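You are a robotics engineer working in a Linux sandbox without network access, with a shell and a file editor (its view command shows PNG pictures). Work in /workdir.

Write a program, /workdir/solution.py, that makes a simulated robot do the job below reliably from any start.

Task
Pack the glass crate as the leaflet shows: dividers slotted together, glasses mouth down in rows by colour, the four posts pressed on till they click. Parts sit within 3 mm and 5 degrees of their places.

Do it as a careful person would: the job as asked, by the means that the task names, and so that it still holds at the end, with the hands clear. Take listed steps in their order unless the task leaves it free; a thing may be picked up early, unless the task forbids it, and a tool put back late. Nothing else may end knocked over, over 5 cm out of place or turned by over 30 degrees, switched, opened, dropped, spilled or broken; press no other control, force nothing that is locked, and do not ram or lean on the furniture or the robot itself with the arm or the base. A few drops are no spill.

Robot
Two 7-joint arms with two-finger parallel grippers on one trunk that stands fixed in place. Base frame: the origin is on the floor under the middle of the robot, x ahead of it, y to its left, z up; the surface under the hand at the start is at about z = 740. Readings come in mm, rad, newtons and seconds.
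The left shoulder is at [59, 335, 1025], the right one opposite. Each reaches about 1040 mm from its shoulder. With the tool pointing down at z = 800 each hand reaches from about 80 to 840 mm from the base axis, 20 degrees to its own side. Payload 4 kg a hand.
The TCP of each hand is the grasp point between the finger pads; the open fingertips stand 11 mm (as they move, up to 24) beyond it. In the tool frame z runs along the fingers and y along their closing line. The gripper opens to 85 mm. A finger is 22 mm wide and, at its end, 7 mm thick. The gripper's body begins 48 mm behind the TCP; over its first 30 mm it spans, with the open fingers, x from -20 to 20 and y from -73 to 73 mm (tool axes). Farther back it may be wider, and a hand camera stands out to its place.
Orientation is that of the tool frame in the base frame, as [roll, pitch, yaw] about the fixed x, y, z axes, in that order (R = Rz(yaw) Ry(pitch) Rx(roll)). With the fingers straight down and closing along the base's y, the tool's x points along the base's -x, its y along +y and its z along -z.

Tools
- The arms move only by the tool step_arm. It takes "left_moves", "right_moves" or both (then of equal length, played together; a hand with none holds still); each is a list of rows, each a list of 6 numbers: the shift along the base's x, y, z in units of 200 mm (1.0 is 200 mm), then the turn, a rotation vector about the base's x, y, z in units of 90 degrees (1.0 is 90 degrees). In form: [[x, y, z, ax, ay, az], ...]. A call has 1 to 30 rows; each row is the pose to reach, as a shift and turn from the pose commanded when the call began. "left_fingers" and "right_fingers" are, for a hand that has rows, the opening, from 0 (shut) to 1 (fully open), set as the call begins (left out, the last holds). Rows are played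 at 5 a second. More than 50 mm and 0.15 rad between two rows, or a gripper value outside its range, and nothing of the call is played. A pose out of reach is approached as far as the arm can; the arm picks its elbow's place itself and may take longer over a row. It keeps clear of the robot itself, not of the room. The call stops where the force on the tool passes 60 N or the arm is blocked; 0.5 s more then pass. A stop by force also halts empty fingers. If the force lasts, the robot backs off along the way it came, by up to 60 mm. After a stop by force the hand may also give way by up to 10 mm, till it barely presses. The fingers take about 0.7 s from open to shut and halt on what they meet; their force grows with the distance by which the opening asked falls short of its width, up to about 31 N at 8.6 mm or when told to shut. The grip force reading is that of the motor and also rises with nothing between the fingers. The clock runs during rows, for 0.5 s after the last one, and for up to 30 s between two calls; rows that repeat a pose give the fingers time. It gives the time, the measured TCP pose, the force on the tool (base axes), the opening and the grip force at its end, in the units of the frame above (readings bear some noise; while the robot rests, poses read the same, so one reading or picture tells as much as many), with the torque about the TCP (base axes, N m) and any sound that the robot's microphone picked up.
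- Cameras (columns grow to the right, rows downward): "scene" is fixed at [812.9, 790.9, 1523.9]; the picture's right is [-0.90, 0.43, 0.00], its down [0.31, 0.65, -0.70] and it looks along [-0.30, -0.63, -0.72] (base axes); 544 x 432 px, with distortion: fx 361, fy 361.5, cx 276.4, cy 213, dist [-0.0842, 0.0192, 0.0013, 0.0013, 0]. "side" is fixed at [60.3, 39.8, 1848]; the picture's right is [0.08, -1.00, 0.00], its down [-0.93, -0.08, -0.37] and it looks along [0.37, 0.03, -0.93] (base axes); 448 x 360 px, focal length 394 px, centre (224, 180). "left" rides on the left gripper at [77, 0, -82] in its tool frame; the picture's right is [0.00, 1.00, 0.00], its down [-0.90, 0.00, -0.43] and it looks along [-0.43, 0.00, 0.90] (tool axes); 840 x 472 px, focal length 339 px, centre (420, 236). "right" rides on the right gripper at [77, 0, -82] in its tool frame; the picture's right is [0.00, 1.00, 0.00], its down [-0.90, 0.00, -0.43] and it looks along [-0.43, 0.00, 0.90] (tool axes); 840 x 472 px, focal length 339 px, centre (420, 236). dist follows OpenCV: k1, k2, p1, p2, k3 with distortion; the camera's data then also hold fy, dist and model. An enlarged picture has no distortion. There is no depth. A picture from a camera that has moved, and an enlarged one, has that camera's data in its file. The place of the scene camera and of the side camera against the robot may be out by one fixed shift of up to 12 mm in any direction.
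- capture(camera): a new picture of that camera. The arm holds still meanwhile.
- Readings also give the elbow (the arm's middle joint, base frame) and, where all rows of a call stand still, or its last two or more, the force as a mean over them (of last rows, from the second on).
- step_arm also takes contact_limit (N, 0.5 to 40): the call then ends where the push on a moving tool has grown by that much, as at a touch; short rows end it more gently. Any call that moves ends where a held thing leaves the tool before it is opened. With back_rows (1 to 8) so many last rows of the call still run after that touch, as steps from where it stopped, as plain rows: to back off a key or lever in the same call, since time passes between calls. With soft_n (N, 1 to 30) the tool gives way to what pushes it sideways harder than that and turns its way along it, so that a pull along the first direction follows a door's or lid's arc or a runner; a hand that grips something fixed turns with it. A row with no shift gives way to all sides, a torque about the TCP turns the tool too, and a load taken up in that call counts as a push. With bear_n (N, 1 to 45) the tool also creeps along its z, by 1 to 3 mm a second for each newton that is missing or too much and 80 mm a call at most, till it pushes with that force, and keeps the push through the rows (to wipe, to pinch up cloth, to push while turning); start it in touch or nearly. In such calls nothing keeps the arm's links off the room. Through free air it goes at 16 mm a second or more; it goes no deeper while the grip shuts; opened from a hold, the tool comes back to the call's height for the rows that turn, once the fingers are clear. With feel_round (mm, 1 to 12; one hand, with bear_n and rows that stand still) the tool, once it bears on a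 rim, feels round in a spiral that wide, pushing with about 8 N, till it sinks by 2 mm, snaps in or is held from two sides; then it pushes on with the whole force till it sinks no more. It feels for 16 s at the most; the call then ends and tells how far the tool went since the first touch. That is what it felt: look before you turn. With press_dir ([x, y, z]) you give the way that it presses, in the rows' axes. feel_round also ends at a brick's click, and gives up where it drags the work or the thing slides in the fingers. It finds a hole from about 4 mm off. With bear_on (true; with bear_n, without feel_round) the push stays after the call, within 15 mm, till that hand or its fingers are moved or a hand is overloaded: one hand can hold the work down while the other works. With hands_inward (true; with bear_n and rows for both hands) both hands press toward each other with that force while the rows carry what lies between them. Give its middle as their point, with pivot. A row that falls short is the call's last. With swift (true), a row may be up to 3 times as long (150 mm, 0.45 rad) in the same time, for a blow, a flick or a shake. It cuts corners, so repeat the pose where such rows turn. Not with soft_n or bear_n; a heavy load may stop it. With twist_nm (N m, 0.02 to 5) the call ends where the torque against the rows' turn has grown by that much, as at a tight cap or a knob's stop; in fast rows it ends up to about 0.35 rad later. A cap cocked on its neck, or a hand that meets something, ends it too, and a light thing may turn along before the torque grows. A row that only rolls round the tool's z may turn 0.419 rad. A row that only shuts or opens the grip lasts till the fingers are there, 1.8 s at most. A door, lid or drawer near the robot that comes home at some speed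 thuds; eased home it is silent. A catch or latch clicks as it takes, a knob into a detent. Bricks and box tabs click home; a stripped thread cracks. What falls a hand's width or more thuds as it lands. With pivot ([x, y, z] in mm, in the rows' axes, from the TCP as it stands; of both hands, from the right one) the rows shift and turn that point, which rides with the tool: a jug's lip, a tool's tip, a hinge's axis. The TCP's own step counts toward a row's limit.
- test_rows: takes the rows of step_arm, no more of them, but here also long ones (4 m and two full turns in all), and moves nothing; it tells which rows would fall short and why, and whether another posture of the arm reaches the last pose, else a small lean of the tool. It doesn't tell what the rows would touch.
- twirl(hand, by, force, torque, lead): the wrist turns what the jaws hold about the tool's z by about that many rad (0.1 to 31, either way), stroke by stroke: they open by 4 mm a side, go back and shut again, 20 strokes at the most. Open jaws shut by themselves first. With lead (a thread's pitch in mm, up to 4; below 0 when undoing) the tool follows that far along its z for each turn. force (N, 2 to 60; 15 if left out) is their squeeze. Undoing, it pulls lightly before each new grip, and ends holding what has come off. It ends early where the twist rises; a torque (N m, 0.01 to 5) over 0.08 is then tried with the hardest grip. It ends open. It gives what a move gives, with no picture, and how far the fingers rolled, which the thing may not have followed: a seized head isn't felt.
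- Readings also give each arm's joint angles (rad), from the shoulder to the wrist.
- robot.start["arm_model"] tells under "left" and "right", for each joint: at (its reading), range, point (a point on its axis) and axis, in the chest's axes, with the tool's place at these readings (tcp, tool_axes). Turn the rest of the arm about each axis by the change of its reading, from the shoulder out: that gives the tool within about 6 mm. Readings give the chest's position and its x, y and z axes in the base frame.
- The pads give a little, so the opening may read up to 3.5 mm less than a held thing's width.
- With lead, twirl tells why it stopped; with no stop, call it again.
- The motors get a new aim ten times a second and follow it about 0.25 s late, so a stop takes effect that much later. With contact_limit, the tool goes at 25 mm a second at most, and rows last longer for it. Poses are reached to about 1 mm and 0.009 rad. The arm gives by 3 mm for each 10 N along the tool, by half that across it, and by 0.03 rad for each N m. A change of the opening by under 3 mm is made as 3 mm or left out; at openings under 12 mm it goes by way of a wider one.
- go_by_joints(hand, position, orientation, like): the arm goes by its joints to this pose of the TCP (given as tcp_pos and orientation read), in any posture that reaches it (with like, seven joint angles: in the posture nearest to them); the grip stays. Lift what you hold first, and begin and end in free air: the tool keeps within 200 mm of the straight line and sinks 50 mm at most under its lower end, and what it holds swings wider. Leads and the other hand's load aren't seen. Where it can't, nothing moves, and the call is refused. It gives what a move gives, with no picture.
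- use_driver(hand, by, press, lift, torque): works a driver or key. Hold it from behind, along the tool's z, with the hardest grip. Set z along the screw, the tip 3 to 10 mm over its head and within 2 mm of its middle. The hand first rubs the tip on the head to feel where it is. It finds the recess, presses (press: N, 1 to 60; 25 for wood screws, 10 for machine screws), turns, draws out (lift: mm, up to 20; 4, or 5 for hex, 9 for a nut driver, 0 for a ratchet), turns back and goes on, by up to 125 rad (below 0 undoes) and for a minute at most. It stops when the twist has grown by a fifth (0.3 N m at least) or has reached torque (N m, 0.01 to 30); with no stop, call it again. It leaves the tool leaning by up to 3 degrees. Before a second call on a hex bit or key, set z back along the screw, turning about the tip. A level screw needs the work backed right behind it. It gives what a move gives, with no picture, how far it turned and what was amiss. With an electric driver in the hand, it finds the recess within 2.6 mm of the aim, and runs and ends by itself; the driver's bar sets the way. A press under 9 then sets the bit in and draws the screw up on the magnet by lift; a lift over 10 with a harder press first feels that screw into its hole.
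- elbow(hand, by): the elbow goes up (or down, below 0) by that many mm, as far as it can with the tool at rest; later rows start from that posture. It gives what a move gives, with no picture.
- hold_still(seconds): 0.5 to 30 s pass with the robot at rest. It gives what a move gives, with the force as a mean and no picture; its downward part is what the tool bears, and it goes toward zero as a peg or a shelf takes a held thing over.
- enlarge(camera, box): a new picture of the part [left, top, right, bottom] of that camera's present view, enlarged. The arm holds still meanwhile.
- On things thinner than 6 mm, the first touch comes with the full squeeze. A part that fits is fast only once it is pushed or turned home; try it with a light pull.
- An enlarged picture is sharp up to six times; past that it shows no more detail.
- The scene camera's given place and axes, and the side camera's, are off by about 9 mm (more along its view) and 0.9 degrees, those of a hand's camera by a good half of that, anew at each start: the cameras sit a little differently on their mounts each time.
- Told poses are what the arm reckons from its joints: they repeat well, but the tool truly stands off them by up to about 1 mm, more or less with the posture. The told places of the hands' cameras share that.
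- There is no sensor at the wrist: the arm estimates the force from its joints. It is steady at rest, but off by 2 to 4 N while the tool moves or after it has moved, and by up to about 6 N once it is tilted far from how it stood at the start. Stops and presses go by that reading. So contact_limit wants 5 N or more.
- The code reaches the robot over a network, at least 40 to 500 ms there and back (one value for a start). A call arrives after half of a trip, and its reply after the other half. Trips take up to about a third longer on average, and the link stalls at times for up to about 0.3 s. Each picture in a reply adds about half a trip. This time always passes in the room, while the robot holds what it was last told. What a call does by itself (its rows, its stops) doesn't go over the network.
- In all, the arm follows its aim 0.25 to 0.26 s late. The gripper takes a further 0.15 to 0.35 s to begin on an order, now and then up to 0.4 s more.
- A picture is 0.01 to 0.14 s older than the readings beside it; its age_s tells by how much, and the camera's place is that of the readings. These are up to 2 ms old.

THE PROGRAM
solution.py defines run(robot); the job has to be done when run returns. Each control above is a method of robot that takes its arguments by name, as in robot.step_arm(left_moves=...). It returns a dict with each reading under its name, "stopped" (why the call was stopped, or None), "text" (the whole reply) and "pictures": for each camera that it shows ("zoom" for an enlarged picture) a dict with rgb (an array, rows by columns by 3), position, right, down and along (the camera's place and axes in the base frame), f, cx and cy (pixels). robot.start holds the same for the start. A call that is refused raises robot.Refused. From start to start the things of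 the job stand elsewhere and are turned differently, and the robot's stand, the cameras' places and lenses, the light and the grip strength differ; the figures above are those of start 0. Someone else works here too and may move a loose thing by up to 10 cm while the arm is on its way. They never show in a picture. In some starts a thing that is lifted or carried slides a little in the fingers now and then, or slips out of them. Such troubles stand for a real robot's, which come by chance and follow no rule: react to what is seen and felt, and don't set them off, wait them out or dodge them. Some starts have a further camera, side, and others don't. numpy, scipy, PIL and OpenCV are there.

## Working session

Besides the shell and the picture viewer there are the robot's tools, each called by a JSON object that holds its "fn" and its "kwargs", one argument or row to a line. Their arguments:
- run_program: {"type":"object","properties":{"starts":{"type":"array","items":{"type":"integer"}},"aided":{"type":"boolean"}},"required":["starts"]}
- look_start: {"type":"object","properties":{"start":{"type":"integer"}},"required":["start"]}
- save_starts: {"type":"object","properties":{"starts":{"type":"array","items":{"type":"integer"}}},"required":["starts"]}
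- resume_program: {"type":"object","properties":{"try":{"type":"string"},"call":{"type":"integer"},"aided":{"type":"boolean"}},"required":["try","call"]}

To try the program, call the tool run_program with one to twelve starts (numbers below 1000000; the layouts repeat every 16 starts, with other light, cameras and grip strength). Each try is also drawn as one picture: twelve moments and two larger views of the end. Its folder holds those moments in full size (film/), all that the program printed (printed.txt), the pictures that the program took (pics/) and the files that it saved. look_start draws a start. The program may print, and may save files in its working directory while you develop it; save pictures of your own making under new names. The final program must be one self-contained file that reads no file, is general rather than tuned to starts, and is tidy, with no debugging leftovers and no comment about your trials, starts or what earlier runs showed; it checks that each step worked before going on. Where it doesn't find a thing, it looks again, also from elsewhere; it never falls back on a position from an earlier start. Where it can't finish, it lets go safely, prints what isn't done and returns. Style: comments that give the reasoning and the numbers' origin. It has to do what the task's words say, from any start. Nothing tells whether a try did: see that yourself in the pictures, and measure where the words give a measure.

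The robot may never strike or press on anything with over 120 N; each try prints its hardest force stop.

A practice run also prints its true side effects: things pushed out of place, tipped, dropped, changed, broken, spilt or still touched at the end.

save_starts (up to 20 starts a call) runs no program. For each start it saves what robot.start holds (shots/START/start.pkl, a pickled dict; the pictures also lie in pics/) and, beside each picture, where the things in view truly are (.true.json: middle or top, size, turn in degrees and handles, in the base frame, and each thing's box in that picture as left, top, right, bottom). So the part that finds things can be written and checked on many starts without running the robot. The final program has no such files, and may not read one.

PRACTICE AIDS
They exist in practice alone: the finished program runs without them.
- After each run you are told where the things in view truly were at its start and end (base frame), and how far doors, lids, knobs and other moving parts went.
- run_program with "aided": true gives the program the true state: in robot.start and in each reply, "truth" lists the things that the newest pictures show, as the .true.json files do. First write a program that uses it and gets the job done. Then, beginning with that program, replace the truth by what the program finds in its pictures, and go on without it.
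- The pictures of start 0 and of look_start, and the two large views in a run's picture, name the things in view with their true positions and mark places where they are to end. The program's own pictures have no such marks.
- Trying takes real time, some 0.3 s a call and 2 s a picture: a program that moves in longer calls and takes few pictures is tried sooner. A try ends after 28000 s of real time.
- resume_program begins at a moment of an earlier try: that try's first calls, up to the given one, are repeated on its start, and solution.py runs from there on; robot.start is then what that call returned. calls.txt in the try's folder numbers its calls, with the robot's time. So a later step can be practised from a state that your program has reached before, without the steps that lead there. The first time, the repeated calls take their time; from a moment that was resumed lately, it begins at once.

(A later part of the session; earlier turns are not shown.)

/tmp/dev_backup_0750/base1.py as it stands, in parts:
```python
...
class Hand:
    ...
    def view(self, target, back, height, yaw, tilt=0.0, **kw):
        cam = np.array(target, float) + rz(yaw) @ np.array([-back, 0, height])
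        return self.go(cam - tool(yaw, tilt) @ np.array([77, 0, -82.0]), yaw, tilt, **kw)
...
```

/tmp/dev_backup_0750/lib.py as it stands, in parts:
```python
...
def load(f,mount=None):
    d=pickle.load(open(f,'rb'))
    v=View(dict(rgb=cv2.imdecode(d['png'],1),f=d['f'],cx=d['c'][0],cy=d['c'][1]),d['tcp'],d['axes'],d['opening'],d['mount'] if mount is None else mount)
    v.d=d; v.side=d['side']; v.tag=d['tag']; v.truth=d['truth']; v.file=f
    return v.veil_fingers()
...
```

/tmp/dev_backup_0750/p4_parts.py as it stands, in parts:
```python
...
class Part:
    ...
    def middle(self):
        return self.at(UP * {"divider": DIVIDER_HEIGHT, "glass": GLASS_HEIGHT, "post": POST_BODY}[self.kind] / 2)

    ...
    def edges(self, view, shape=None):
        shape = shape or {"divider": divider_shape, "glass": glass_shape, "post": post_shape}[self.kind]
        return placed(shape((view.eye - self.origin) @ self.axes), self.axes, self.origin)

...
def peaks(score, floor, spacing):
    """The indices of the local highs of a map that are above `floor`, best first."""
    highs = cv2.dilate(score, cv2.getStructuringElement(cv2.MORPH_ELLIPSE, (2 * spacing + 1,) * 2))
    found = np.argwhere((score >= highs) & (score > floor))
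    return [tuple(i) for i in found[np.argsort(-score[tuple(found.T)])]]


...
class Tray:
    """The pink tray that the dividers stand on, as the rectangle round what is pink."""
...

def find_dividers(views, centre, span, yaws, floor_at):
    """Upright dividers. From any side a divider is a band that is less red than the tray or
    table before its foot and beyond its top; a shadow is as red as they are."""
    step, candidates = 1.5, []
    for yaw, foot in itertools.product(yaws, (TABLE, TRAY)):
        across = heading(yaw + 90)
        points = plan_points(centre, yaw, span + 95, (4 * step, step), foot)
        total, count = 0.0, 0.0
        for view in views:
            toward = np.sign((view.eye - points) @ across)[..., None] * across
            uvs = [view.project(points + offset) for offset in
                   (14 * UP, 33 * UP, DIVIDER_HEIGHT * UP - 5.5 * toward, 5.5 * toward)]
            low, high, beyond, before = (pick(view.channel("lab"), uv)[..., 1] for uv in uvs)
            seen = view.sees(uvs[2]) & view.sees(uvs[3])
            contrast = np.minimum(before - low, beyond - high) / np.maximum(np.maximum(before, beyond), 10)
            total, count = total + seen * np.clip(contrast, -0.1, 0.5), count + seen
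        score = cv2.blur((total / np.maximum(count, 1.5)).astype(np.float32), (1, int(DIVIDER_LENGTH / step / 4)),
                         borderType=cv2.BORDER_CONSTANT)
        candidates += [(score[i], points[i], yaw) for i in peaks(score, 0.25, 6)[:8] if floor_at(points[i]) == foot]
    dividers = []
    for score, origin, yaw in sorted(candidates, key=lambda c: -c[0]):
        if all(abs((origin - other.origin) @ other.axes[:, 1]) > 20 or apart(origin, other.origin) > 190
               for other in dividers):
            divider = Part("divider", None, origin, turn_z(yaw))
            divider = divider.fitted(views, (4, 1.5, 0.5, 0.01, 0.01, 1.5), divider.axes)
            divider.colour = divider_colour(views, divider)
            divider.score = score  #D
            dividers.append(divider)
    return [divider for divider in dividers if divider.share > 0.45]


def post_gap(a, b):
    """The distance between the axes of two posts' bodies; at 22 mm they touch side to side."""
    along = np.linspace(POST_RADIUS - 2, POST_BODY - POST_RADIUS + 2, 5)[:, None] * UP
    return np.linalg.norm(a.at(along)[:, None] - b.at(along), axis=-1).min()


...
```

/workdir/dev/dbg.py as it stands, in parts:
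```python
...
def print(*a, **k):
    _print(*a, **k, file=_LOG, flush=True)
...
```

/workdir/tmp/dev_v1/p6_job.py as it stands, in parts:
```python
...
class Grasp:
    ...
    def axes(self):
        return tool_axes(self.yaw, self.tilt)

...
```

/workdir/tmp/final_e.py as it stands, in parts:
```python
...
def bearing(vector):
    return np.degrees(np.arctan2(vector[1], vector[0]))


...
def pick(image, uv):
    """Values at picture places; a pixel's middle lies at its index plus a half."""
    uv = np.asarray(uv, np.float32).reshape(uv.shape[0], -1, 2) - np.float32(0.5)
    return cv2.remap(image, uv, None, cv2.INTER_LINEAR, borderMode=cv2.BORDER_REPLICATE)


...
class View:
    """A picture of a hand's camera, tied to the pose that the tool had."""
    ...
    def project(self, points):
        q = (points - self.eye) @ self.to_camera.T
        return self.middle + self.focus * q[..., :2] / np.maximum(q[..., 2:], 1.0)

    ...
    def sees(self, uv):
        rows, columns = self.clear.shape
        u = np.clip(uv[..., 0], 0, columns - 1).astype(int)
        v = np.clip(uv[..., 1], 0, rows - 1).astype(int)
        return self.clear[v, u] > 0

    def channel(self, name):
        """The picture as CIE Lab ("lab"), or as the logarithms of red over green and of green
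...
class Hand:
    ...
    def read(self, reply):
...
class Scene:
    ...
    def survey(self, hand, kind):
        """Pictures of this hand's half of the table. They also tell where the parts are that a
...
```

View /workdir/tmp/o.png

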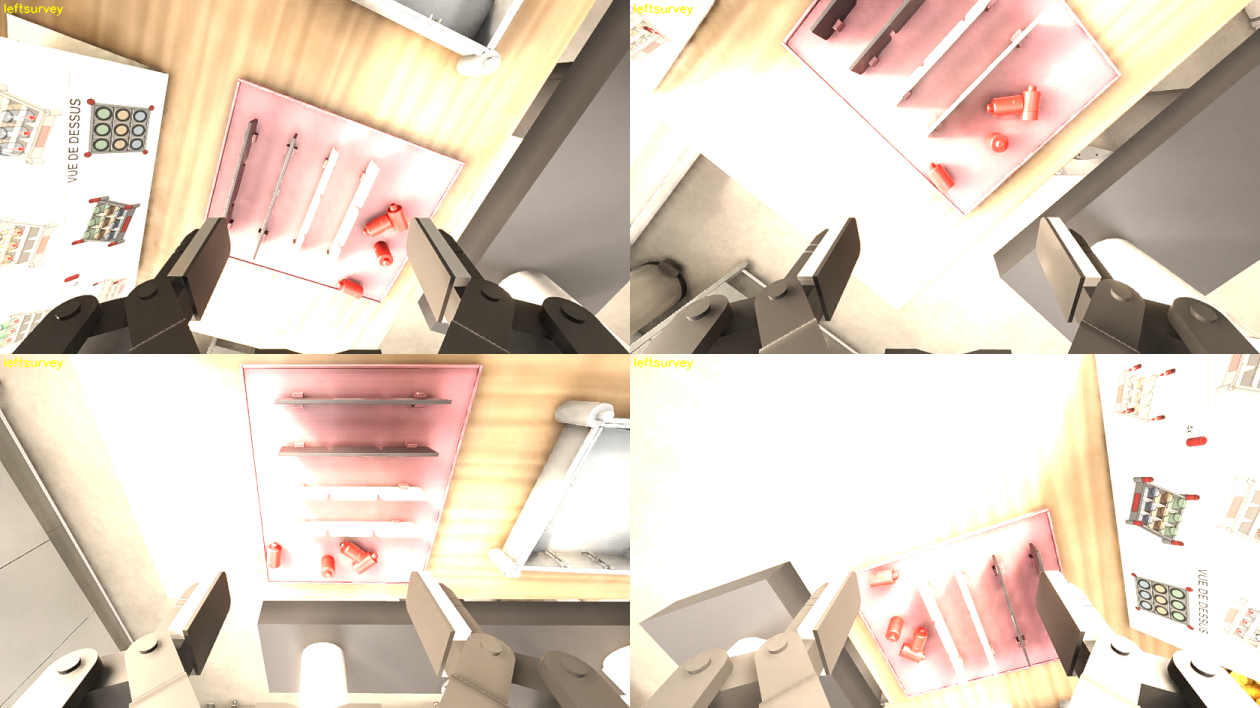

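```bash
cd /workdir && cat dev/p8_scene.py
```

```text
# ---------------------------------------------------------------------------
# What is known of the table, and looking for what isn't
# ---------------------------------------------------------------------------
def leaflet():
    """Each part at its place in the crate's frame, in the leaflet's order: the white dividers
    (slots up) square to the labelled wall, the black ones across them, green glasses in the
    row farthest from the label, then orange, then blue, and a post on each corner."""
    guides, cells = (-GUIDE_AT, GUIDE_AT), (-CELL_PITCH, 0.0, CELL_PITCH)
    return ([Part("divider", "white", (x, 0, FLOOR), turn_z(90)) for x in guides]
            + [Part("divider", "black", (0, y, FLOOR), np.eye(3)) for y in guides]
            + [Part("glass", colour, (x, y, FLOOR), np.eye(3))
               for colour, y in zip(("green", "orange", "blue"), cells[::-1]) for x in cells]
            + [Part("post", "red", corner, np.eye(3)) for corner in box_corners(*[(-BOSS_AT, BOSS_AT)] * 2, [BOSS_TOP])])


# Each hand's half of the table as (middle, half width), and the camera's (place, yaw, tilt)
# for pictures that show all of it from at least two sides.
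AREA = {"left": ((450.0, 350.0), 330.0), "right": ((570.0, -230.0), 380.0)}
SURVEYS = {
    "left": [((500, 130, 1080), 110, -5), ((400, 340, 1080), 135, -10), ((580, 340, 1080), 180, 5),
             ((500, 560, 1080), 250, -5)],
    "right": [((520, -20, 1100), 255, -5), ((440, -300, 1100), 225, -10), ((560, -280, 1100), 180, 0),
              ((740, -250, 1120), 180, -20), ((640, -420, 1100), 105, -10), ((520, -420, 1100), 105, -5)]}
WALL_FROM_CRATE = 660.0     # the room's wall stands at the table's right end, this far off or more
SURE_SHARE = 0.55           # a glass that stands on its base passes for an upturned one with up to this
SEATED_SHARE = 0.6          # a divider in its place has 0.75 and more, the empty place's shadows up to 0.5
CRATE_SHARE = 0.62          # true fits have 0.7 and more, one that is off by the rim's groove under 0.6


def same_part(a, b):
    """Whether two finds would fill the same space."""
    if a.kind != b.kind:
        return False
    if a.kind == "divider":
        gap = np.abs((b.middle - a.middle) @ a.axes)
        return bool(np.all(gap < (DIVIDER_LENGTH / 2, 14, 20)) and abs(a.axes[:, 0] @ b.axes[:, 0]) > 0.97)
    return np.linalg.norm(a.middle - b.middle) < {"glass": 40, "post": 17}[a.kind]


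def still_there(views, parts):
    """Those of these parts that the pictures show where they were."""
    fits = [part.fitted(near, (2, 2, 1, 1, 1, 2)) for part in parts
            for near in [showing(views, part.middle)] if len(near) > 1]
    return [fit for fit in fits if fit.share > 0.6]


class Scene:
    """The hands, the crate, and each part as it was last seen."""

    def __init__(self, robot):
        self.hands = self.left, self.right = Hand(robot, "left"), Hand(robot, "right")
        self.crate = self.tray = None
        self.crate_share = CRATE_SHARE
        self.places = leaflet()
        self.packed = []        # of the places
        self.loose = []         # parts still to pack
        self.stands = []        # where glasses stood before they were taken
        self.holders = []       # dividers as they stood in their holders
        self.searched = set()   # the kinds whose loose parts are known, as nothing has gone wrong since
        self.trouble = None     # where something has just gone wrong
        self.mishaps = []       # pairs of a kind and such a place, the latest first
        self.veer = 0           # how the next pictures are turned, to differ from the last

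    def other(self, hand):
        return self.left if hand is self.right else self.right

    def hand_for(self, kind):
        return self.right if kind == "glass" else self.left

    def hand_near(self, place):
        return self.left if place[1] > self.crate[1] else self.right

    def make_way(self, hand):
        """Gets the other arm out of this one's way, and this one into a good posture."""
        self.other(hand).park()
        if hand.wound_up:
            print('unwinding', hand.side, hand.joints)  #D
            hand.unwind()

    def in_place(self, place, crate=None):
        crate = self.crate if crate is None else crate
        return place.out_of(in_crate(crate, (0, 0, 0)), turn_z(crate[2]))

    def over_crate(self, part):
        """Whether any of it lies in the crate or over its walls."""
        points = (part.skin() - in_crate(self.crate, (0, 0, 0))) @ turn_z(self.crate[2])
        return np.abs(points[:, :2]).max(axis=1).min() < WALL_OUTER - 3

    def floor_at(self, place):
        """The glasses' tray is known by those that stood on it, some 100 mm apart."""
        on_tray = any(stand[2] > TRAY - 3 and apart(stand, place) < 55 for stand in self.stands)
        return TRAY if on_tray else self.tray.floor_at(place)

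    def known_parts(self):
        return [self.in_place(place) for place in self.packed] + self.loose

    def obstacles(self, near, but=None):
        """Points of everything known that a hand at this place could touch."""
        walls = [placed(line((-106, y, z), (106, y, z), 36), turn_z(a), 0.0)[:, 0] for a in (0, 90, 180, 270)
                 for y, z in ((WALL_INNER, WALL_TOP), (WALL_OUTER, WALL_TOP), (WALL_OUTER, 20))]
        pegs = box_corners((-BOSS_AT, BOSS_AT), (-BOSS_AT, BOSS_AT), [PEG_TOP])
        # Two clips, 12 mm high, keep a divider upright.
        clips = [d.at(box_corners((-76, -66, 66, 76), (-5, 5), (4, 12))) for d in self.holders]
        points = np.concatenate([in_crate(self.crate, np.concatenate(walls + [pegs])), self.tray.skin()] + clips
                                + [part.skin() for part in self.known_parts() if part is not but])
        return points[np.linalg.norm(points - near, axis=1) < 420]

    # ----- the crate -----
    def prepare(self):
        """Sets both hand cameras' mounts and colours right, and finds the crate and its label."""
        views = []
        for hand in self.hands:
            view = hand.look()
            hand.unwind()
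            hand.mount, share = mount_by_fingers([view, hand.look()])
            print(hand.side, 'mount', hand.mount, round(share, 2), hand.joints)  #D
            view.remount(hand.mount)
            views.append(view.veil_fingers())
        self.crate = self.find_crate(self.right, (500.0, 20.0), 260.0, views)
        self.right.wall = self.crate[1] - WALL_FROM_CRATE
        redness = {}
        for hand, sides in ((self.right, ((90, 200), (180, 70), (225, 70))), (self.left, ((270, 200), (0, 200), (135, 70)))):
            self.make_way(hand)
            views = [hand.look_at(self.crate, 230, self.crate[2] + side, back) for side, back in sides]
            hand.mount, self.crate, share = mount_by_crate(views, hand.mount, self.crate)
            print(hand.side, 'mount', hand.mount, self.crate, round(share, 2))  #D
            if share < 0.6:
                raise Setback("the crate's edges don't fit its pictures")
            for view in views:
                view.remount(hand.mount)
                self.read_label(view, redness)
            hand.cast += median_at(views, in_crate(self.crate, GREY_RIM), "hue")
            print(hand.side, 'cast', hand.cast)  #D
        # A label measures 35 and more, a bare wall 1.
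        for turn in sorted((0, 90, 180, 270), key=lambda turn: turn in redness):
            if max(redness.values(), default=0) < 12:
                hand = self.left if turn == 180 else self.right
                self.make_way(hand)
                self.read_label(hand.look_at(self.crate, 190, self.crate[2] + turn + 90, 190), redness)
        print('labels', redness)  #D
        if max(redness.values(), default=0) < 12:
            raise Setback("the crate's label wasn't found")
        self.crate[2] += max(redness, key=redness.get)

    def read_label(self, view, redness):
        for turn in (0, 90, 180, 270):
            seen = label_redness(view, self.crate + [0, 0, turn, 0])
            if seen is not None:
                redness[turn] = max(seen, redness.get(turn, 0))

    def views_round(self, hand, place, height=270.0):
        """Pictures of a place from three sides, each taken when it is asked for."""
        self.make_way(hand)
        obstacles = self.tray.skin() if self.tray else np.zeros((0, 3))
        for side in self.veer + np.array([0, -70, 70]):
            yield hand.look_at(place, height, hand.middle_yaw(np.r_[place[:2], TABLE]) + side, 110, obstacles)

    def find_crate(self, hand, centre, span, views=()):
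        """Searches these pictures, and then new ones. Packed posts hide a tenth of its edges."""
        least = CRATE_SHARE + 0.03 - 0.025 * sum(place.kind == "post" for place in self.packed)
        for view in itertools.chain(views, self.views_round(hand, centre, 330.0)):
            crate, share = fit_crate(view, search_crate(view, centre, span, TABLE))
            print('find_crate', crate, round(share, 2))  #D
            if share > least:
                return crate
        raise Setback("the crate wasn't found")

    def crate_in(self, hand, view):
        """The crate as this picture shows it, with the picture's own errors."""
        for place in self.packed:
            if place.kind == "post":
                view.veil(self.in_place(place).skin(), 1)
        crate, share = fit_crate(view, self.crate)
        print('   crate', crate - self.crate, round(share, 2))  #D
        if share < self.crate_share:
            self.crate_lost(hand)
        self.crate = np.r_[crate[:3], self.crate[3]]
        return crate

    def crate_lost(self, hand):
        """Finds the crate anew and ends the step. Taking it to have turned by less than 45
        degrees keeps its label's side. If it hasn't moved, its edges show poorly in this light."""
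        crate = self.find_crate(hand, self.crate[:2], 140.0)
        self.crate_share -= 0.06 * (apart(crate, self.crate) < 3)
        self.crate = np.r_[crate[:2], self.crate[2] + wrapped(crate[2] - self.crate[2], 90), self.crate[3]]
        raise Setback("the crate wasn't seen where it had been")

    # ----- the parts -----
    def survey(self, hand, kind):
        """Pictures of this hand's half of the table. They also tell where the parts are that a
        search for another kind has to keep clear of."""
        self.make_way(hand)
        views = [hand.look_from(np.array(eye, float), tool_axes(yaw + self.veer / 3, tilt))
                 for eye, yaw, tilt in SURVEYS[hand.side]]
        for view in views:
            view.veil(in_crate(self.crate, box_corners((-116, 116), (-116, 116), (0, 50))))
            for place in self.packed:
                view.veil(self.in_place(place).skin())
        if hand is self.left:
            self.tray = Tray(views, *AREA["left"])
        resident = "post" if hand is self.left else "glass"
        if resident != kind and resident not in self.searched:
            self.loose = [part for part in self.loose if part.kind != resident]
            self.loose += self.resting(resident, views, *AREA[hand.side])
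        return views

    def outlook_on(self, spot):
        return list(self.views_round(self.hand_near(spot), spot)), spot[:2], 170.0

    def outlooks(self, kind):
        """Ever more sets of pictures to search, each with the middle and half width of what it shows."""
        hand = self.hand_for(kind)
        yield self.survey(hand, kind), *AREA[hand.side]
        yield list(self.views_round(hand, self.crate)), self.crate[:2], 220.0
        yield self.survey(self.other(hand), kind), *AREA[self.other(hand).side]
        self.veer = wrapped(self.veer + 27, 70)
        for spot in [spot for lost, spot in self.mishaps if lost == kind][:3]:
            yield self.outlook_on(spot)

    def resting(self, kind, views, centre, span):
        """Parts that rest as they are laid out or packed, best first."""
        if kind == "glass":
            found = find_glasses(views, centre, span)
        elif kind == "post":
            # A post is lower than the crate, so where the crate's top shows, no post on the table does.
            top = in_crate(self.crate, box_corners(*[(-WALL_OUTER, WALL_OUTER)] * 2, [WALL_TOP]))
            hiding = [top] + [self.in_place(place).skin() for place in self.packed]
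            found = find_posts([view.veiled(hiding) for view in views], centre, span, self.floor_at)
        elif apart(centre, self.crate) < WALL_INNER:
            found = self.seated_dividers(views)
        else:
            yaws = bearing(self.tray.axes[:, 1]) + np.arange(-4.0, 4.1)
            found = find_dividers(views, self.tray.origin, 190, yaws, self.tray.floor_at)
            self.holders = max(self.holders, found, key=len)
        return sorted(found, key=lambda part: -part.share)

    def seated_dividers(self, views):
        """Among the crate's many edges a divider doesn't stand out, so each place is tried in turn."""
        targets = [self.in_place(place) for place in self.places if place.kind == "divider"]
        fits = [seen_in_place(views, target) for target in targets]
        print('   seated', [(round(f.share, 2), round((f.middle - t.middle)[2], 1)) for f, t in zip(fits, targets)])  #D
        return [fit for fit, target in zip(fits, targets) if fit.share > SEATED_SHARE and sits_in(fit, target)]

    def fallen(self, kind, colours, views, centre, span):
        """Parts of these colours, however they lie, best first."""
        if kind == "divider":
            return [part for part in find_fallen_dividers(views, centre, span, self.crate) if part.colour in colours]
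        found = []
        for colour in colours:
            # Neighbours of one colour would run together into one lump.
            known = [part.skin() for part in self.known_parts() if part.colour == colour]
            found += find_fallen_round([view.veiled(known) for view in views], centre, span, kind, colour)
        return sorted(found, key=lambda part: -part.share)

    def missing(self, kind):
        """The colours of which fewer parts are known than the leaflet shows."""
        known = self.known_parts() + [hand.held for hand in self.hands if hand.held]
        return sorted({place.colour for place in self.places if place.kind == kind and
                       sum(p.name == place.name for p in known) < sum(p.name == place.name for p in self.places)})

    def is_new(self, part):
        return (part.colour in self.missing(part.kind) and not any(same_part(known, part) for known in self.known_parts())
                and not in_crate_wall(self.crate, part) and not self.tray.at_leaflet(part.middle))

    def note(self, parts):
        """Takes in those of these finds that are new. One that fell into a place of its own is packed."""
        for part in filter(self.is_new, parts):
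            print('   found', part.name, part.middle.round(), 'lean %.0f' % part.lean, 'x' if part.kind == 'divider' else 'z', part.axes[:, 0 if part.kind == 'divider' else 2], round(part.share, 2))  #D
            filled = [place for place in self.places if part.kind != "post" and sits_in(part, self.in_place(place))]
            self.packed += filled
            self.loose += [] if filled else [part]

    def look_into(self, spot, sought):
        """Takes in what close pictures show round a spot where a part like this one may be."""
        outlook = self.outlook_on(spot)
        self.note([part for part in self.resting(sought.kind, *outlook) if part.share > SURE_SHARE])
        if sought.colour in self.missing(sought.kind):
            self.note(self.fallen(sought.kind, [sought.colour], *outlook))

    def verify(self, finds, doubted):
        """Looks into those of these finds that are new, and adds them to the list `doubted`."""
        for part in filter(self.is_new, finds):
            if not any(part.name == other.name and apart(part.middle, other.middle) < 40 for other in doubted):
                print('   doubting', part.name, part.middle.round(), 'lean %.0f' % part.lean, round(part.share, 2))  #D
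                doubted.append(part)
                with contextlib.suppress(OutOfReach):
                    self.look_into(part.middle, part)

    def search(self, place):
        """Finds the loose parts of this place's kind, first where the last trouble was, and looks
        farther afield as long as one is missing. From afar a fold of cloth can pass for a fallen
        glass, so finds that close pictures don't bear out only make up what is left at the end."""
        kind, spot, doubted = place.kind, self.trouble, []
        former = [part for part in self.loose if part.kind == kind]
        self.loose, self.trouble = [part for part in self.loose if part.kind != kind], None
        if spot is not None:
            self.mishaps.insert(0, (kind, spot))
            self.look_into(spot, place)
        for outlook in self.outlooks(kind):
            found = self.resting(kind, *outlook)
            self.note([part for part in found if part.share > SURE_SHARE])
            print('outlook', kind, np.round(outlook[1]), len(found), 'missing', self.missing(kind))  #D
            self.verify(found, doubted)
            if self.missing(kind):
                self.verify(self.fallen(kind, self.missing(kind), *outlook), doubted)
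                self.note(still_there(outlook[0], former))
            if not self.missing(kind):
                break
        self.note(sorted(doubted, key=lambda part: -part.share))
        self.searched.add(kind)
```

```bash
cd /workdir && cat dev/p2_edges.py && cat dev/t_check.py | head -50 && cat dev/t_tray.py | head -60
```

```text
# ---------------------------------------------------------------------------
# Pictures, and fitting the edges of a known shape to them
#
# A shape's edges are an array of N x 3 x 3: for each sample its place, its
# direction (zero if it is hidden), and the way to its brighter side (zero if
# either may be brighter).
# ---------------------------------------------------------------------------
def line(start, end, count, brighter=(0.0, 0.0, 0.0)):
    start, end = np.array(start, float), np.array(end, float)
    edges = np.empty((count, 3, 3))
    edges[:, 0] = np.linspace(start, end, count)
    edges[:, 1] = unit(end - start)
    edges[:, 2] = brighter
    return edges


def arc(centre, radius, angles, inside=0.0):
    """Samples of a level circle; `inside` is 1 where the inside is the brighter side."""
    a = np.radians(angles)
    out = np.stack([np.cos(a), np.sin(a), 0 * a], axis=1)
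    along = np.stack([-np.sin(a), np.cos(a), 0 * a], axis=1)
    return np.stack([np.asarray(centre, float) + radius * out, along, -inside * out], axis=1)


def placed(edges, axes, origin):
    edges = edges @ axes.T
    edges[:, 0] += origin
    return edges


def box_corners(xs, ys, zs):
    return np.array(list(itertools.product(xs, ys, zs)), float)


def pick(image, uv):
    """Values at picture places; a pixel's middle lies at its index plus a half."""
    uv = np.asarray(uv, np.float32).reshape(uv.shape[0], -1, 2) - np.float32(0.5)
    return cv2.remap(image, uv, None, cv2.INTER_LINEAR, borderMode=cv2.BORDER_REPLICATE)


def edge_strength(step, signed):
    """The rise of the first channel where the brighter side is known, else any change."""
    return np.where(signed, np.maximum(step[..., 0], 0.0), np.linalg.norm(step, axis=-1))


def balanced(picture, cast):
    """The picture without its colour cast, which is the hue (see View.channel) that grey has in it.
    A channel that is burnt out is taken to be as bright as the brightest, so that glare stays white."""
    rgb = (picture["rgb"] + np.float32(8)) * np.exp(np.float32([-cast[0], 0, cast[1]]) / 50) - 8
    rgb = np.where(picture["rgb"] > 250, rgb.max(axis=-1, keepdims=True), rgb)
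    return {**picture, "rgb": np.uint8(np.clip(rgb + 0.5, 0, 255))}


class View:
    """A picture of a hand's camera, tied to the pose that the tool had."""

    def __init__(self, picture, tcp, axes, opening, mount):
        self.rgb = np.ascontiguousarray(picture["rgb"])
        self.focus = picture["f"]
        self.middle = np.array([picture["cx"], picture["cy"]], float)
        self.tcp, self.axes, self.opening = tcp, axes, opening
        self.channels = {}
        self.remount(mount)
        self.unveil()

    def remount(self, mount):
        """`mount` is the camera's shift (tool axes) and turn (its own axes) from nominal."""
        self.eye = self.tcp + self.axes @ (CAMERA_PLACE + mount[:3])
        self.to_camera = turned_by(mount[3:6]) @ CAMERA_AXES @ self.axes.T

    def project(self, points):
        q = (points - self.eye) @ self.to_camera.T
        return self.middle + self.focus * q[..., :2] / np.maximum(q[..., 2:], 1.0)

    def from_tool(self, points):
        return points @ self.axes.T + self.tcp

    def unveil(self):
        """Counts the whole picture as seen, but for its border."""
        self.clear = np.zeros(self.rgb.shape[:2], np.uint8)
        self.clear[4:-4, 4:-4] = 1

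    def veil(self, points, margin=3):
        """Counts what lies behind the hull of these points as unseen."""
        hull = cv2.convexHull(np.clip(self.project(points), -3000, 3000).astype(np.int32))
        cv2.fillConvexPoly(self.clear, hull, 0)
        cv2.polylines(self.clear, [hull], True, 0, 2 * margin)

    def veiled(self, hulls):
        """A copy in which each of these sets of points is veiled too."""
        view = copy.copy(self)
        view.clear = self.clear.copy()
        for points in hulls:
            view.veil(points)
        return view

    def veil_fingers(self):
        """Each finger as four boxes: pad, its back, the knuckle and the links to the palm."""
        self.unveil()
        half, tip = self.opening / 2, fingertip(self.opening)
        for side in (-1, 1):
            for x, y, z in (((-11, 11), (0, 8), (-38, 0)), ((-9, 9), (7, 14), (-45, -4)),
                            ((-16, 16), (0, 22), (-60, -34)), ((-20, 20), (12, 48), (-75, -42))):
                corners = box_corners(x, side * (half + np.array(y)), tip + np.array(z))
                self.veil(self.from_tool(corners))
        self.veil(self.from_tool(box_corners((-20, 20), (-60, 60), (-62, -48))))
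        return self

    def sees(self, uv):
        rows, columns = self.clear.shape
        u = np.clip(uv[..., 0], 0, columns - 1).astype(int)
        v = np.clip(uv[..., 1], 0, rows - 1).astype(int)
        return self.clear[v, u] > 0

    def channel(self, name):
        """The picture as CIE Lab ("lab"), or as the logarithms of red over green and of green
        over blue ("hue"), which shade doesn't change; 50 of those make a factor of e."""
        if name not in self.channels:
            rgb = cv2.GaussianBlur(self.rgb.astype(np.float32), (0, 0), 0.7)
            if name == "lab":
                image = cv2.cvtColor(rgb / 255, cv2.COLOR_RGB2Lab) * np.float32([1, 1.5, 1.5])
            else:
                image = np.ascontiguousarray(-50 * np.diff(np.log(rgb + 8), axis=-1))
            self.channels[name] = image
        return self.channels[name]

    def normals(self, edges):
        """The samples' picture places, their normals toward the brighter side, and whether
        that side is known."""
        uv = self.project(edges[:, 0])
        along = unit(self.project(edges[:, 0] + 0.2 * edges[:, 1]) - uv)
        normal = along[:, ::-1] * [1.0, -1.0]
        toward = self.project(edges[:, 0] + 0.2 * edges[:, 2]) - uv
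        normal[(normal * toward).sum(axis=1) < 0] *= -1
        return uv, normal, edges[:, 2].any(axis=1)

    def find_edges(self, edges, channel, reach):
        """For each sample the best edge within `reach` px across it, nearer ones preferred."""
        uv, normal, signed = self.normals(edges)
        offsets = np.arange(-reach - 1, reach + 1.01, 0.5)
        across = uv[:, None] + normal[:, None] * offsets[:, None]
        along = normal[:, None, ::-1] * [1.0, -1.0]
        profile = sum(pick(self.channel(channel), across + k * along) for k in (-1.5, 0, 1.5)) / 3
        strength = edge_strength(profile[:, 2:] - profile[:, :-2], signed[:, None])
        before, here, after = strength[:, :-2], strength[:, 1:-1], strength[:, 2:]
        offsets = offsets[2:-2]
        merit = here * (here > before) * (here >= after) * np.exp(-(offsets / reach) ** 2)
        n, best = np.arange(len(uv)), merit.argmax(axis=1)
        a, b, c = before[n, best], here[n, best], after[n, best]
        offset = offsets[best] + 0.5 * np.clip(0.5 * (a - c) / np.minimum(a - 2 * b + c, -1e-6), -1, 1)
        seen = self.sees(uv) & edges[:, 1].any(axis=1)
        return uv + normal * offset[:, None], normal, seen & (merit[n, best] > 0.9), seen

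    def score_shifts(self, edges, channel, shifts, blur=1.0):
        """How well the picture bears out these edges (0 to 1) when moved by each shift."""
        key = (channel, blur)
        if key not in self.channels:
            image = cv2.GaussianBlur(self.channel(channel), (0, 0), blur)
            self.channels[key] = [cv2.Sobel(image, -1, *d, scale=blur / 8) for d in ((1, 0), (0, 1))]
        dx, dy = self.channels[key]
        edges = edges[edges[:, 1].any(axis=1)]
        _, normal, signed = self.normals(edges)
        normal = normal.astype(np.float32)
        scores = []
        for part in np.array_split(shifts, len(shifts) // 4000 + 1):
            uv = self.project(edges[None, :, 0] + part[:, None])
            rise = edge_strength(pick(dx, uv) * normal[:, :1] + pick(dy, uv) * normal[:, 1:], signed)
            # Strong edges saturate, so that many weak ones beat a few strong; what is
            # out of sight counts like a faint edge.
            scores.append(np.where(self.sees(uv), rise / (rise + 1.5), 0.2).mean(axis=1))
        return np.concatenate(scores)


def grid(*spans):
    """All combinations of (half range, step) for each axis."""
    steps = [np.arange(-(half // step), half // step + 1) * step for half, step in spans]
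    return np.stack(np.meshgrid(*steps, indexing="ij"), axis=-1).reshape(-1, len(spans)).astype(float)


def fit_edges(views, model, guess, spread, channel="lab", reaches=(4, 3, 2, 2)):
    """Adjusts the numbers of model(numbers, view) until its edges lie on the pictures' edges.

    `spread` is how far each number may be off the guess. Returns the numbers and the
    share of the visible samples that lie within a pixel of an edge."""
    x, guess = np.array(guess, float), np.array(guess, float)
    prior = 1.0 / np.square(spread)
    share = 0.0
    for reach in reaches:
        misses, slopes, visible = [], [], 0
        for view in views:
            found, normal, good, seen = view.find_edges(model(x, view), channel, reach)

            def miss(numbers):
                points = model(numbers, view)[:, 0]
                return ((view.project(points) - found) * normal).sum(axis=1)[good]

            nudged = np.array([miss(x + 0.01 * e) for e in np.eye(len(x))]).T
            misses.append(miss(x))
            slopes.append((nudged - misses[-1][:, None]) / 0.01)
            visible += seen.sum()
        misses, slopes = np.concatenate(misses), np.concatenate(slopes)
        step = np.zeros(len(x))
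        for scale in np.geomspace(reach, reach / 4, 6):       # Cauchy weights, drawn ever tighter
            weight = 1.0 / (1.0 + ((misses + slopes @ step) / scale) ** 2)
            weighted = slopes.T * weight
            step = np.linalg.solve(weighted @ slopes + np.diag(prior),
                                   prior * (guess - x) - weighted @ misses)
        x += step
        share = (np.abs(misses + slopes @ step) < 1.0).sum() / max(visible, 0.25 * len(found))
    return x, share


exec(open('/workdir/dev/lib.py').read())
src=open('/workdir/dev/p7_grasps.py').read(); exec(src[src.index('def seen_in_place'):])
src=open('/workdir/dev/p8_scene.py').read(); exec(src[src.index('def leaflet'):src.index('# Each hand')])
def prep(run):
    P=run+'/pics/'; cache='/workdir/tmp/prep_'+os.path.basename(run)+'.pkl'
    if os.path.exists(cache): return pickle.load(open(cache,'rb'))
    M={}; L={s:sorted(glob.glob(P+f'*_{s}.png')) for s in('left','right')}
    for s in L:
        M[s],_=mount_by_fingers([load_pic(f) for f in L[s][1:3]])
    v=load_pic(L['right'][3],M['right'])
    crate,sh=fit_crate(v,search_crate(v,v.eye[:2],200,TABLE))
    red={}
    for s in('right','left'):
        vs=[load_pic(f,M[s]) for f in L[s][3:6]]
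        M[s],crate,sh=mount_by_crate(vs,M[s],crate)
        for v in vs:
            v.remount(M[s])
            for t in(0,90,180,270):
                r=label_redness(v,crate+[0,0,t,0])
                if r is not None: red[t]=max(r,red.get(t,0))
    crate[2]+=max(red,key=red.get)
    pickle.dump((M,crate,sh),open(cache,'wb'))
    return M,crate,sh
def in_place(p,crate): return p.out_of(in_crate(crate,(0,0,0)),turn_z(crate[2]))
def checks(run):
    M,crate,sh=prep(run); out=[]
    for f in sorted(glob.glob(run+'/pics/*_left.png'))[6:]:
        v=load_pic(f,M['left'],16.)
        if abs(v.tcp[2]-918.5)<3 and abs(apart(v.tcp,crate[:2])-80)<8 and v.axes[2,2]<-0.995: out.append(v); v.f=f
    return out,crate
if __name__=='__main__':
  for run in sorted(glob.glob('/workdir/runs/02[56]_start*')):
    vs,crate=checks(run); row=[]
    for v in vs:
        c,sh=fit_crate(v,crate)
        k=int(np.argmin([apart(in_crate(crate,-2.5*p.origin*[1,1,0]),v.tcp) for p in leaflet()[:4]]))
        res=[]
        for j,p in enumerate(leaflet()[:4]):
            if j<k: continue
            t=in_place(p,c); s=seen_in_place([v],t)
            res.append('%.2f%s'%(s.share,'+' if sits_in(s,t) else '-'))
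        row.append(f'{k}:'+res[0]+' ('+' '.join(res[1:])+')')
    print(run[-3:],' | '.join(row),flush=True)
exec(open('/workdir/dev/lib.py').read())
M,C=pickle.load(open('/workdir/tmp/mounts.pkl','rb'))
def find_tray(views, centre, span):
    step=2.0
    points = plan_points(centre, 0.0, span, step, TRAY+2)
    pink,count=0.0,0.0
    for view in views:
        uv=view.project(points); hue=pick(view.channel('hue'),uv)
        pink,count=pink+view.sees(uv)*((hue[...,0]>hue[...,1]+7)&(hue[...,0]<33)),count+view.sees(uv)
    mask=cv2.morphologyEx((pink>0.5*count).astype(np.uint8),cv2.MORPH_OPEN,np.ones((3,3)))
    mask=cv2.morphologyEx(mask,cv2.MORPH_CLOSE,np.ones((9,9)))
    mask=cv2.morphologyEx(mask,cv2.MORPH_OPEN,np.ones((15,15)))
    _,labels,stats,_=cv2.connectedComponentsWithStats(mask)
    k=1+stats[1:,4].argmax()
    (x,y),(w,h),a=cv2.minAreaRect(points[labels==k][:,:2].astype(np.float32))
    if abs(wrapped(a,180))>45: w,h,a=h,w,a+90
    return np.array([x,y,wrapped(a,180),w,h]),mask
def edges(t,v=None):
    w,h,z=t[3]/2,t[4]/2,t[5]
    e=np.concatenate([line((-w+5,s*h,0),(w-5,s*h,0),30) for s in(1,-1)]+[line((s*w,-h+5,0),(s*w,h-5,0),30) for s in(1,-1)])
    return placed(e,turn_z(t[2]),[t[0],t[1],z])
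ims=[]
for s in sorted(RUNS):
    V=views(s,'left',('survey',),M); t,m=find_tray(V,(500,350),330)
    D=[d for d in truth(s) if d['name'].endswith('divider')]; c=np.mean([d['centre'] for d in D],0)
    x,q=fit_edges(V,edges,np.r_[t,754],(3,3,1,4,4,3),channel='hue',reaches=(5,4,3,2))
    print(s,t,x,round(q,2),(c[:2]-x[:2])@turn_z(x[2])[:2,:2],D[0]['yaw']+90)
    if s in(0,8):
        v=V[0]; ims.append(crop(v,edges(x)[29,0],40,5,edges(x)));v=V[1]; ims.append(crop(v,edges(x)[0,0],40,5,edges(x)))
sheet(ims,4)
```

```bash
cd /workdir && grep -n "found\|Setback\|outlook\|refind" runs/032_start13013/log.txt | head -70; cat runs/032_start22022/printed.txt | tail -20
```

```text
10:   found black divider [510. 413. 765.] lean 0 x [ 0.01  1.   -0.  ] 0.91
11:   found black divider [565. 412. 766.] lean 0 x [ 0.02  1.   -0.  ] 0.88
12:outlook divider [450. 350.] 2 missing ['white']
15:outlook divider [417. 114.] 0 missing ['white']
20:outlook divider [ 570. -230.] 0 missing ['white']
22:Setback: no white divider was found that can be taken.
23:   found black divider [510. 413. 764.] lean 0 x [ 0.02  1.   -0.  ] 0.93
24:   found black divider [565. 412. 764.] lean 0 x [ 0.01  1.   -0.  ] 0.9
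25:outlook divider [450. 350.] 2 missing ['white']
28:outlook divider [417. 114.] 0 missing ['white']
45:outlook divider [ 570. -230.] 0 missing ['white']
47:Setback: no white divider was found that can be taken.
48:   found black divider [510. 414. 765.] lean 0 x [ 0.02  1.   -0.  ] 0.88
49:   found black divider [565. 412. 765.] lean 0 x [ 0.02  1.   -0.  ] 0.85
50:outlook divider [450. 350.] 2 missing ['white']
53:outlook divider [417. 114.] 0 missing ['white']
64:outlook divider [ 570. -230.] 0 missing ['white']
66:Setback: no white divider was found that can be taken.
67:   found black divider [510. 414. 765.] lean 0 x [ 0.02  1.   -0.  ] 0.83
68:   found black divider [565. 413. 765.] lean 0 x [ 0.02  1.   -0.  ] 0.8
69:outlook divider [450. 350.] 2 missing ['white']
72:outlook divider [417. 114.] 0 missing ['white']
86:outlook divider [ 570. -230.] 0 missing ['white']
88:Setback: no white divider was found that can be taken.
89:   found black divider [565. 413. 765.] lean 0 x [ 0.02  1.   -0.  ] 0.91
90:   found black divider [510. 414. 765.] lean 0 x [ 0.02  1.   -0.  ] 0.88
91:outlook divider [450. 350.] 3 missing ['white']
96:outlook divider [417. 114.] 0 missing ['white']
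107:outlook divider [ 570. -230.] 0 missing ['white']
109:   found white divider [400. 415. 767.] lean 0 x [0.02 1.   0.  ] 0.48
111:   refind [ 0.21 -1.21 -1.71] 0.49
112:Setback: the white divider isn't where it was.
113:   found black divider [565. 413. 765.] lean 0 x [0.01 1.   0.  ] 0.89
114:   found black divider [510. 414. 765.] lean 0 x [ 0.02  1.   -0.  ] 0.86
116:outlook divider [450. 350.] 2 missing ['white']
119:outlook divider [417. 114.] 0 missing ['white']
130:outlook divider [ 570. -230.] 0 missing ['white']
132:outlook divider [400. 415.] 2 missing ['white']
136:   found white divider [400. 416. 767.] lean 0 x [ 0.01  1.   -0.  ] 0.45
138:   refind [-0.34 -0.85 -0.58] 0.5
147:   found black divider [565. 413. 765.] lean 0 x [ 0.02  1.   -0.  ] 0.88
148:   found black divider [510. 407. 766.] lean 0 x [ 0.01  1.   -0.  ] 0.85
149:outlook divider [450. 350.] 2 missing ['white']
152:outlook divider [417. 114.] 0 missing ['white']
169:outlook divider [ 570. -230.] 0 missing ['white']
171:outlook divider [400. 415.] 3 missing ['white']
175:   found white divider [455. 415. 767.] lean 0 x [0.02 1.   0.  ] 0.46
177:   refind [-0.17  1.23  0.84] 0.52
187:   refind [ 0.19  6.18 -0.79] 0.98
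197:   refind [ 0.08 -0.16 -0.66] 0.92
215:   found blue glass [ 538. -292.  781.] lean 0 z [-0.  0.  1.] 0.62
216:   found green glass [329. -85. 781.] lean 0 z [ 0. -0.  1.] 0.6
217:   found green glass [ 439. -282.  781.] lean 0 z [ 0. -0.  1.] 0.59
218:   found orange glass [ 339. -271.  781.] lean 0 z [ 0. -0.  1.] 0.59
219:   found orange glass [ 555. -116.  781.] lean 0 z [-0. -0.  1.] 0.56
220:outlook glass [ 570. -230.] 9 missing ['blue', 'green', 'orange']
222:   found orange glass [ 456. -106.  781.] lean 0 z [ 0. -0.  1.] 0.6
223:   found green glass [ 546. -204.  781.] lean 0 z [-0. -0.  1.] 0.58
224:   found blue glass [ 348. -184.  781.] lean 0 z [0. 0. 1.] 0.58
226:   found blue glass [ 418. -185.  781.] lean 0 z [0. 0. 1.] 0.58
234:   refind [ 0.24 -0.21 -0.1 ] 0.75
247:   refind [ 0.07 -0.27 -0.19] 0.67
257:   refind [-0.04  0.02  0.03] 0.74
267:   refind [ 0.22 -0.14 -0.27] 0.58
277:   refind [ 0.56  0.06 -0.34] 0.64
293:   refind [-0.77  0.17 -0.07] 0.79
312:   refind [ 0.54  0.23 -0.2 ] 0.71
318:Setback: the crate wasn't seen where it had been.
320:   found blue glass [ 548. -203.  781.] lean 0 z [-0. -0.  1.] 0.58
321:outlook glass [ 570. -230.] 3 missing ['blue']
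```

```bash
cd /workdir && cat > tmp/a.py <<'E'
exec(open('/workdir/dev/lib.py').read())
src=open('/workdir/dev/p4_parts.py').read()
fd=src[src.index('def find_dividers'):src.index('def post_gap')]
def variant(mode):
    s=fd
    if mode>=1:
        s=s.replace('''            seen = view.sees(uvs[2]) & view.sees(uvs[3])
''','''            seen = view.sees(uvs[2]) & view.sees(uvs[3])
            seen &= np.minimum(pick(view.channel("lab"), uvs[2])[...,0], 200) < 98.5
            seen &= pick(view.channel("lab"), uvs[3])[...,0] < 98.5
''')
    s=s.replace('peaks(score, 0.25, 6)','peaks(score, 0.1, 6)').replace('if divider.share > 0.45','if True')
    g=dict(globals()); exec(s,g); return g['find_dividers']
for run in ('032_start22022','032_start13013'):
    fs=sorted(glob.glob(f'runs/{run}/w*survey.pkl'))
    vs=[load(f) for f in fs[:4]]
    print(run,[ (t['name'],t['centre']) for t in vs[0].truth if 'divider' in t['name']])
    tray=Tray(vs,(450.,350.),330.)
    print(tray.origin,tray.half,bearing(tray.axes[:,1]))
    yaws = bearing(tray.axes[:, 1]) + np.arange(-4.0, 4.1)
    for mode in (0,1):
        for d in variant(mode)(vs,tray.origin,190,yaws,tray.floor_at):
            print(mode,d.colour,d.middle.round(),round(float(d.score),2),round(d.share,2))
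E
python3 tmp/a.py; grep -n "share" dev/p7_grasps.py dev/p9_job.py dev/p5_strays.py dev/p3_crate.py | grep -v '#D$'
```

```text
032_start22022 [('white divider', [451.0, 294.0, 766.0]), ('black divider', [561.0, 294.0, 766.0]), ('white divider', [396.0, 295.0, 766.0]), ('black divider', [506.0, 294.0, 766.0])]
[525.01 272.41 748.  ] [ 68.4  114.52] 89.22578430175781
0 white [260. 239. 758.] 0.4 0.49
0 white [614. 347. 758.] 0.4 0.46
0 black [506. 282. 765.] 0.36 0.83
0 black [561. 292. 765.] 0.33 0.92
0 white [449. 260. 758.] 0.32 0.24
0 white [394. 259. 759.] 0.31 0.25
0 white [635. 269. 758.] 0.29 0.44
0 black [595.  91. 758.] 0.13 0.43
1 white [614. 347. 758.] 0.4 0.46
1 white [449. 260. 758.] 0.39 0.24
1 black [265. 316. 758.] 0.38 0.45
1 black [506. 282. 765.] 0.38 0.83
1 white [394. 268. 759.] 0.37 0.23
1 black [561. 292. 765.] 0.33 0.92
1 white [636. 311. 758.] 0.26 0.37
1 black [596. 106. 758.] 0.14 0.43
032_start13013 [('white divider', [455.0, 414.0, 766.0]), ('black divider', [565.0, 412.0, 766.0]), ('white divider', [400.0, 415.0, 766.0]), ('black divider', [510.0, 413.0, 766.0])]
[440. 411. 748.] [160. 133.] 90.0
0 white [399. 408. 766.] 0.45 0.41
0 white [455. 408. 767.] 0.45 0.39
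0 black [565. 412. 766.] 0.41 0.88
0 black [510. 413. 765.] 0.41 0.91
0 white [264. 406. 758.] 0.22 0.35
0 white [656. 399. 758.] 0.14 0.23
0 white [597. 563. 758.] 0.11 0.38
0 white [471. 607. 758.] 0.11 0.19
1 white [455. 414. 767.] 0.48 0.41
1 white [399. 408. 766.] 0.47 0.41
1 black [510. 413. 765.] 0.42 0.91
1 black [565. 412. 766.] 0.41 0.88
1 white [264. 448. 758.] 0.27 0.37
1 white [656. 399. 758.] 0.15 0.23
dev/p7_grasps.py:134:               key=lambda fit: fit.share)
dev/p7_grasps.py:149:        return seen.share - min(0.012 * np.linalg.norm(shift), 0.12) - 0.01 * abs(turn), seen
dev/p7_grasps.py:156:    held.share = seen.share
dev/p7_grasps.py:177:    return max((start.fitted(views, spread, part.axes, reaches=(4, 3, 2)) for start in starts), key=lambda fit: fit.share)
dev/p9_job.py:69:            urgency = 8.0 * self.over_crate(part) - 4 * max(0.0, SURE_SHARE - part.share)
dev/p9_job.py:113:            if seen.share < LEAST_SHARE[part.kind] * (0.7 if again else 1.0):
dev/p9_job.py:180:        part.share, self.trouble = 1.0, part.middle
dev/p9_job.py:191:        if held.share > (0.4 if np.linalg.norm(held.middle - hand.held.middle) < 4 else 0.6):
dev/p9_job.py:256:            grasp = grasp.on(seen) if seen.share > 0.4 else grasp
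dev/p9_job.py:313:            peg, share = fit_peg(view, self.crate, place.origin)
dev/p9_job.py:315:            if share < self.crate_share:
dev/p9_job.py:411:        if seen.share < (SEATED_SHARE if place.kind == "divider" else 0.35) or not sits_in(seen, target):
dev/p9_job.py:452:            off = np.average([s.origin for s in seen], axis=0, weights=[s.share ** 2 + 1e-3 for s in seen])
dev/p9_job.py:457:                self.loose[-1].share = 1.0
dev/p5_strays.py:26:    return part.share + support(views, part.edges)[0]
dev/p5_strays.py:50:        layers.append(share_of_views(views, points, lambda hue: has_colour(hue, colour), 2) > 0.7)
dev/p5_strays.py:138:def plain_shares(views, divider):
dev/p5_strays.py:156:    plain = plain_shares(views, strip)
dev/p5_strays.py:163:    divider.colour, divider.share = colour, strip.share
dev/p5_strays.py:165:    sure = abs(lead) > 0.12 or (standing and strip.share > 0.83 and merit(views, strip) > 1.5)
dev/p5_strays.py:184:            divider = max(fits, key=lambda fit: fit.share)
dev/p3_crate.py:97:    shift, share = fit_edges([view], lambda x, _: placed(edges, np.eye(3), np.r_[x, 0]), start, (1, 1), reaches=(3, 2))
dev/p3_crate.py:98:    return in_crate(crate, corner) + np.r_[shift, 0], share
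dev/p3_crate.py:167:    numbers, share = fit_edges(views, model, np.r_[mount, crate], (0.7, 0.7, 0.4, 0.3, 0.3, 0.3, 5, 5, 2, 0.7),
dev/p3_crate.py:169:    return numbers[:6], numbers[6:], share
```

```bash
cd /workdir && cat > tmp/a.py <<'E'
exec(open('/workdir/dev/lib.py').read())
src=open('/workdir/dev/p4_parts.py').read()
fd=src[src.index('def find_dividers'):src.index('def post_gap')]
exec(fd.replace('if divider.share > 0.45','if True'))
old_fe=View.find_edges
def new_fe(self,edges,channel,reach):
    f,n,good,seen=old_fe(self,edges,channel,reach)
    burnt=pick(self.channel('lab'),self.project(edges[:,0]))[:,0,0]>LIM
    return f,n,good,seen&(good|~burnt)
old_sv=share_of_views
def new_sv(views, points, test, least=1):
    passed, count = 0.0, 0.0
    for view in views:
        uv = view.project(points)
        ok=test(pick(view.channel("hue"), uv))
        seen=view.sees(uv)&(ok|(pick(view.rgb,uv)[...,0]<250))
        passed, count = passed + seen*ok, count + seen
    return (passed / np.maximum(count, least)).astype(np.float32)
for run in ('032_start22022','032_start13013','032_start19019'):
  fs=sorted(glob.glob(f'runs/{run}/w*survey.pkl'))
  vs=[load(f) for f in fs[:4]]
  print(run,[ (t['name'],t['centre']) for t in vs[0].truth if 'divider' in t['name']])
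  for mode,LIM in ((0,0),(1,99),(1,98)):
    View.find_edges=new_fe if mode else old_fe
    share_of_views=new_sv if mode else old_sv
    tray=Tray(vs,(450.,350.),330.)
    print(mode,LIM,tray.origin,tray.half,bearing(tray.axes[:,1]))
    yaws = bearing(tray.axes[:, 1]) + np.arange(-4.0, 4.1)
    for d in find_dividers(vs,tray.origin,190,yaws,tray.floor_at):
            print('   ',d.colour,d.middle.round(),round(float(d.score),2),round(d.share,2))
E
python3 tmp/a.py
```

```text
032_start22022 [('white divider', [451.0, 294.0, 766.0]), ('black divider', [561.0, 294.0, 766.0]), ('white divider', [396.0, 295.0, 766.0]), ('black divider', [506.0, 294.0, 766.0])]
0 0 [525.01 272.41 748.  ] [ 68.4  114.52] 89.22578430175781
    white [260. 239. 758.] 0.4 0.49
    white [614. 347. 758.] 0.4 0.46
    black [506. 282. 765.] 0.36 0.83
    black [561. 292. 765.] 0.33 0.92
    white [449. 260. 758.] 0.32 0.24
    white [394. 259. 759.] 0.31 0.25
    white [635. 269. 758.] 0.29 0.44
1 99 [444. 276. 748.] [150. 118.] 90.0
    white [260. 242. 758.] 0.4 0.5
    white [613. 348. 758.] 0.39 0.37
    white [395. 253. 766.] 0.36 0.74
    black [506. 279. 765.] 0.35 0.8
    white [450. 254. 766.] 0.34 0.77
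    black [561. 292. 765.] 0.33 0.9
    white [636. 298. 758.] 0.27 0.41
1 98 [444. 276. 748.] [150. 118.] 90.0
    white [260. 242. 758.] 0.4 0.58
    white [613. 348. 758.] 0.39 0.42
    white [395. 253. 766.] 0.36 0.75
    black [506. 279. 765.] 0.35 0.81
    white [450. 254. 766.] 0.34 0.77
    black [561. 292. 765.] 0.33 0.9
    white [636. 298. 758.] 0.27 0.41
032_start13013 [('white divider', [455.0, 414.0, 766.0]), ('black divider', [565.0, 412.0, 766.0]), ('white divider', [400.0, 415.0, 766.0]), ('black divider', [510.0, 413.0, 766.0])]
0 0 [440. 411. 748.] [160. 133.] 90.0
    white [399. 408. 766.] 0.45 0.41
    white [455. 408. 767.] 0.45 0.39
    black [565. 412. 766.] 0.41 0.88
    black [510. 413. 765.] 0.41 0.91
1 99 [440. 411. 748.] [160. 133.] 90.0
    white [399. 408. 766.] 0.45 0.64
    white [455. 408. 767.] 0.45 0.64
    black [565. 412. 766.] 0.41 0.88
    black [510. 413. 765.] 0.41 0.91
1 98 [440. 411. 748.] [160. 133.] 90.0
    white [399. 408. 766.] 0.45 0.64
    white [455. 408. 767.] 0.45 0.64
    black [565. 412. 766.] 0.41 0.88
    black [510. 413. 765.] 0.41 0.91
032_start19019 [('white divider', [506.0, 422.0, 766.0]), ('black divider', [616.0, 420.0, 766.0]), ('white divider', [451.0, 423.0, 766.0]), ('black divider', [561.0, 421.0, 766.0])]
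0 0 [490.86 419.77 748.  ] [160.4  134.88] 88.58557891845705
    white [451. 423. 767.] 0.49 0.53
    white [506. 417. 766.] 0.48 0.51
    black [616. 418. 766.] 0.44 0.82
    black [561. 415. 765.] 0.44 0.84
    white [309. 439. 758.] 0.27 0.5
1 99 [490.97 420.76 748.  ] [160.41 135.8 ] 88.54364013671875
    white [451. 423. 767.] 0.49 0.77
    white [506. 422. 767.] 0.48 0.7
    black [561. 420. 765.] 0.44 0.92
    black [616. 418. 766.] 0.44 0.82
    white [309. 439. 758.] 0.26 0.54
1 98 [490.97 420.76 748.  ] [160.41 135.8 ] 88.54364013671875
    white [451. 423. 767.] 0.49 0.77
    white [506. 422. 767.] 0.48 0.7
    black [561. 420. 765.] 0.44 0.92
    black [616. 418. 766.] 0.44 0.82
    white [309. 439. 758.] 0.26 0.57
```

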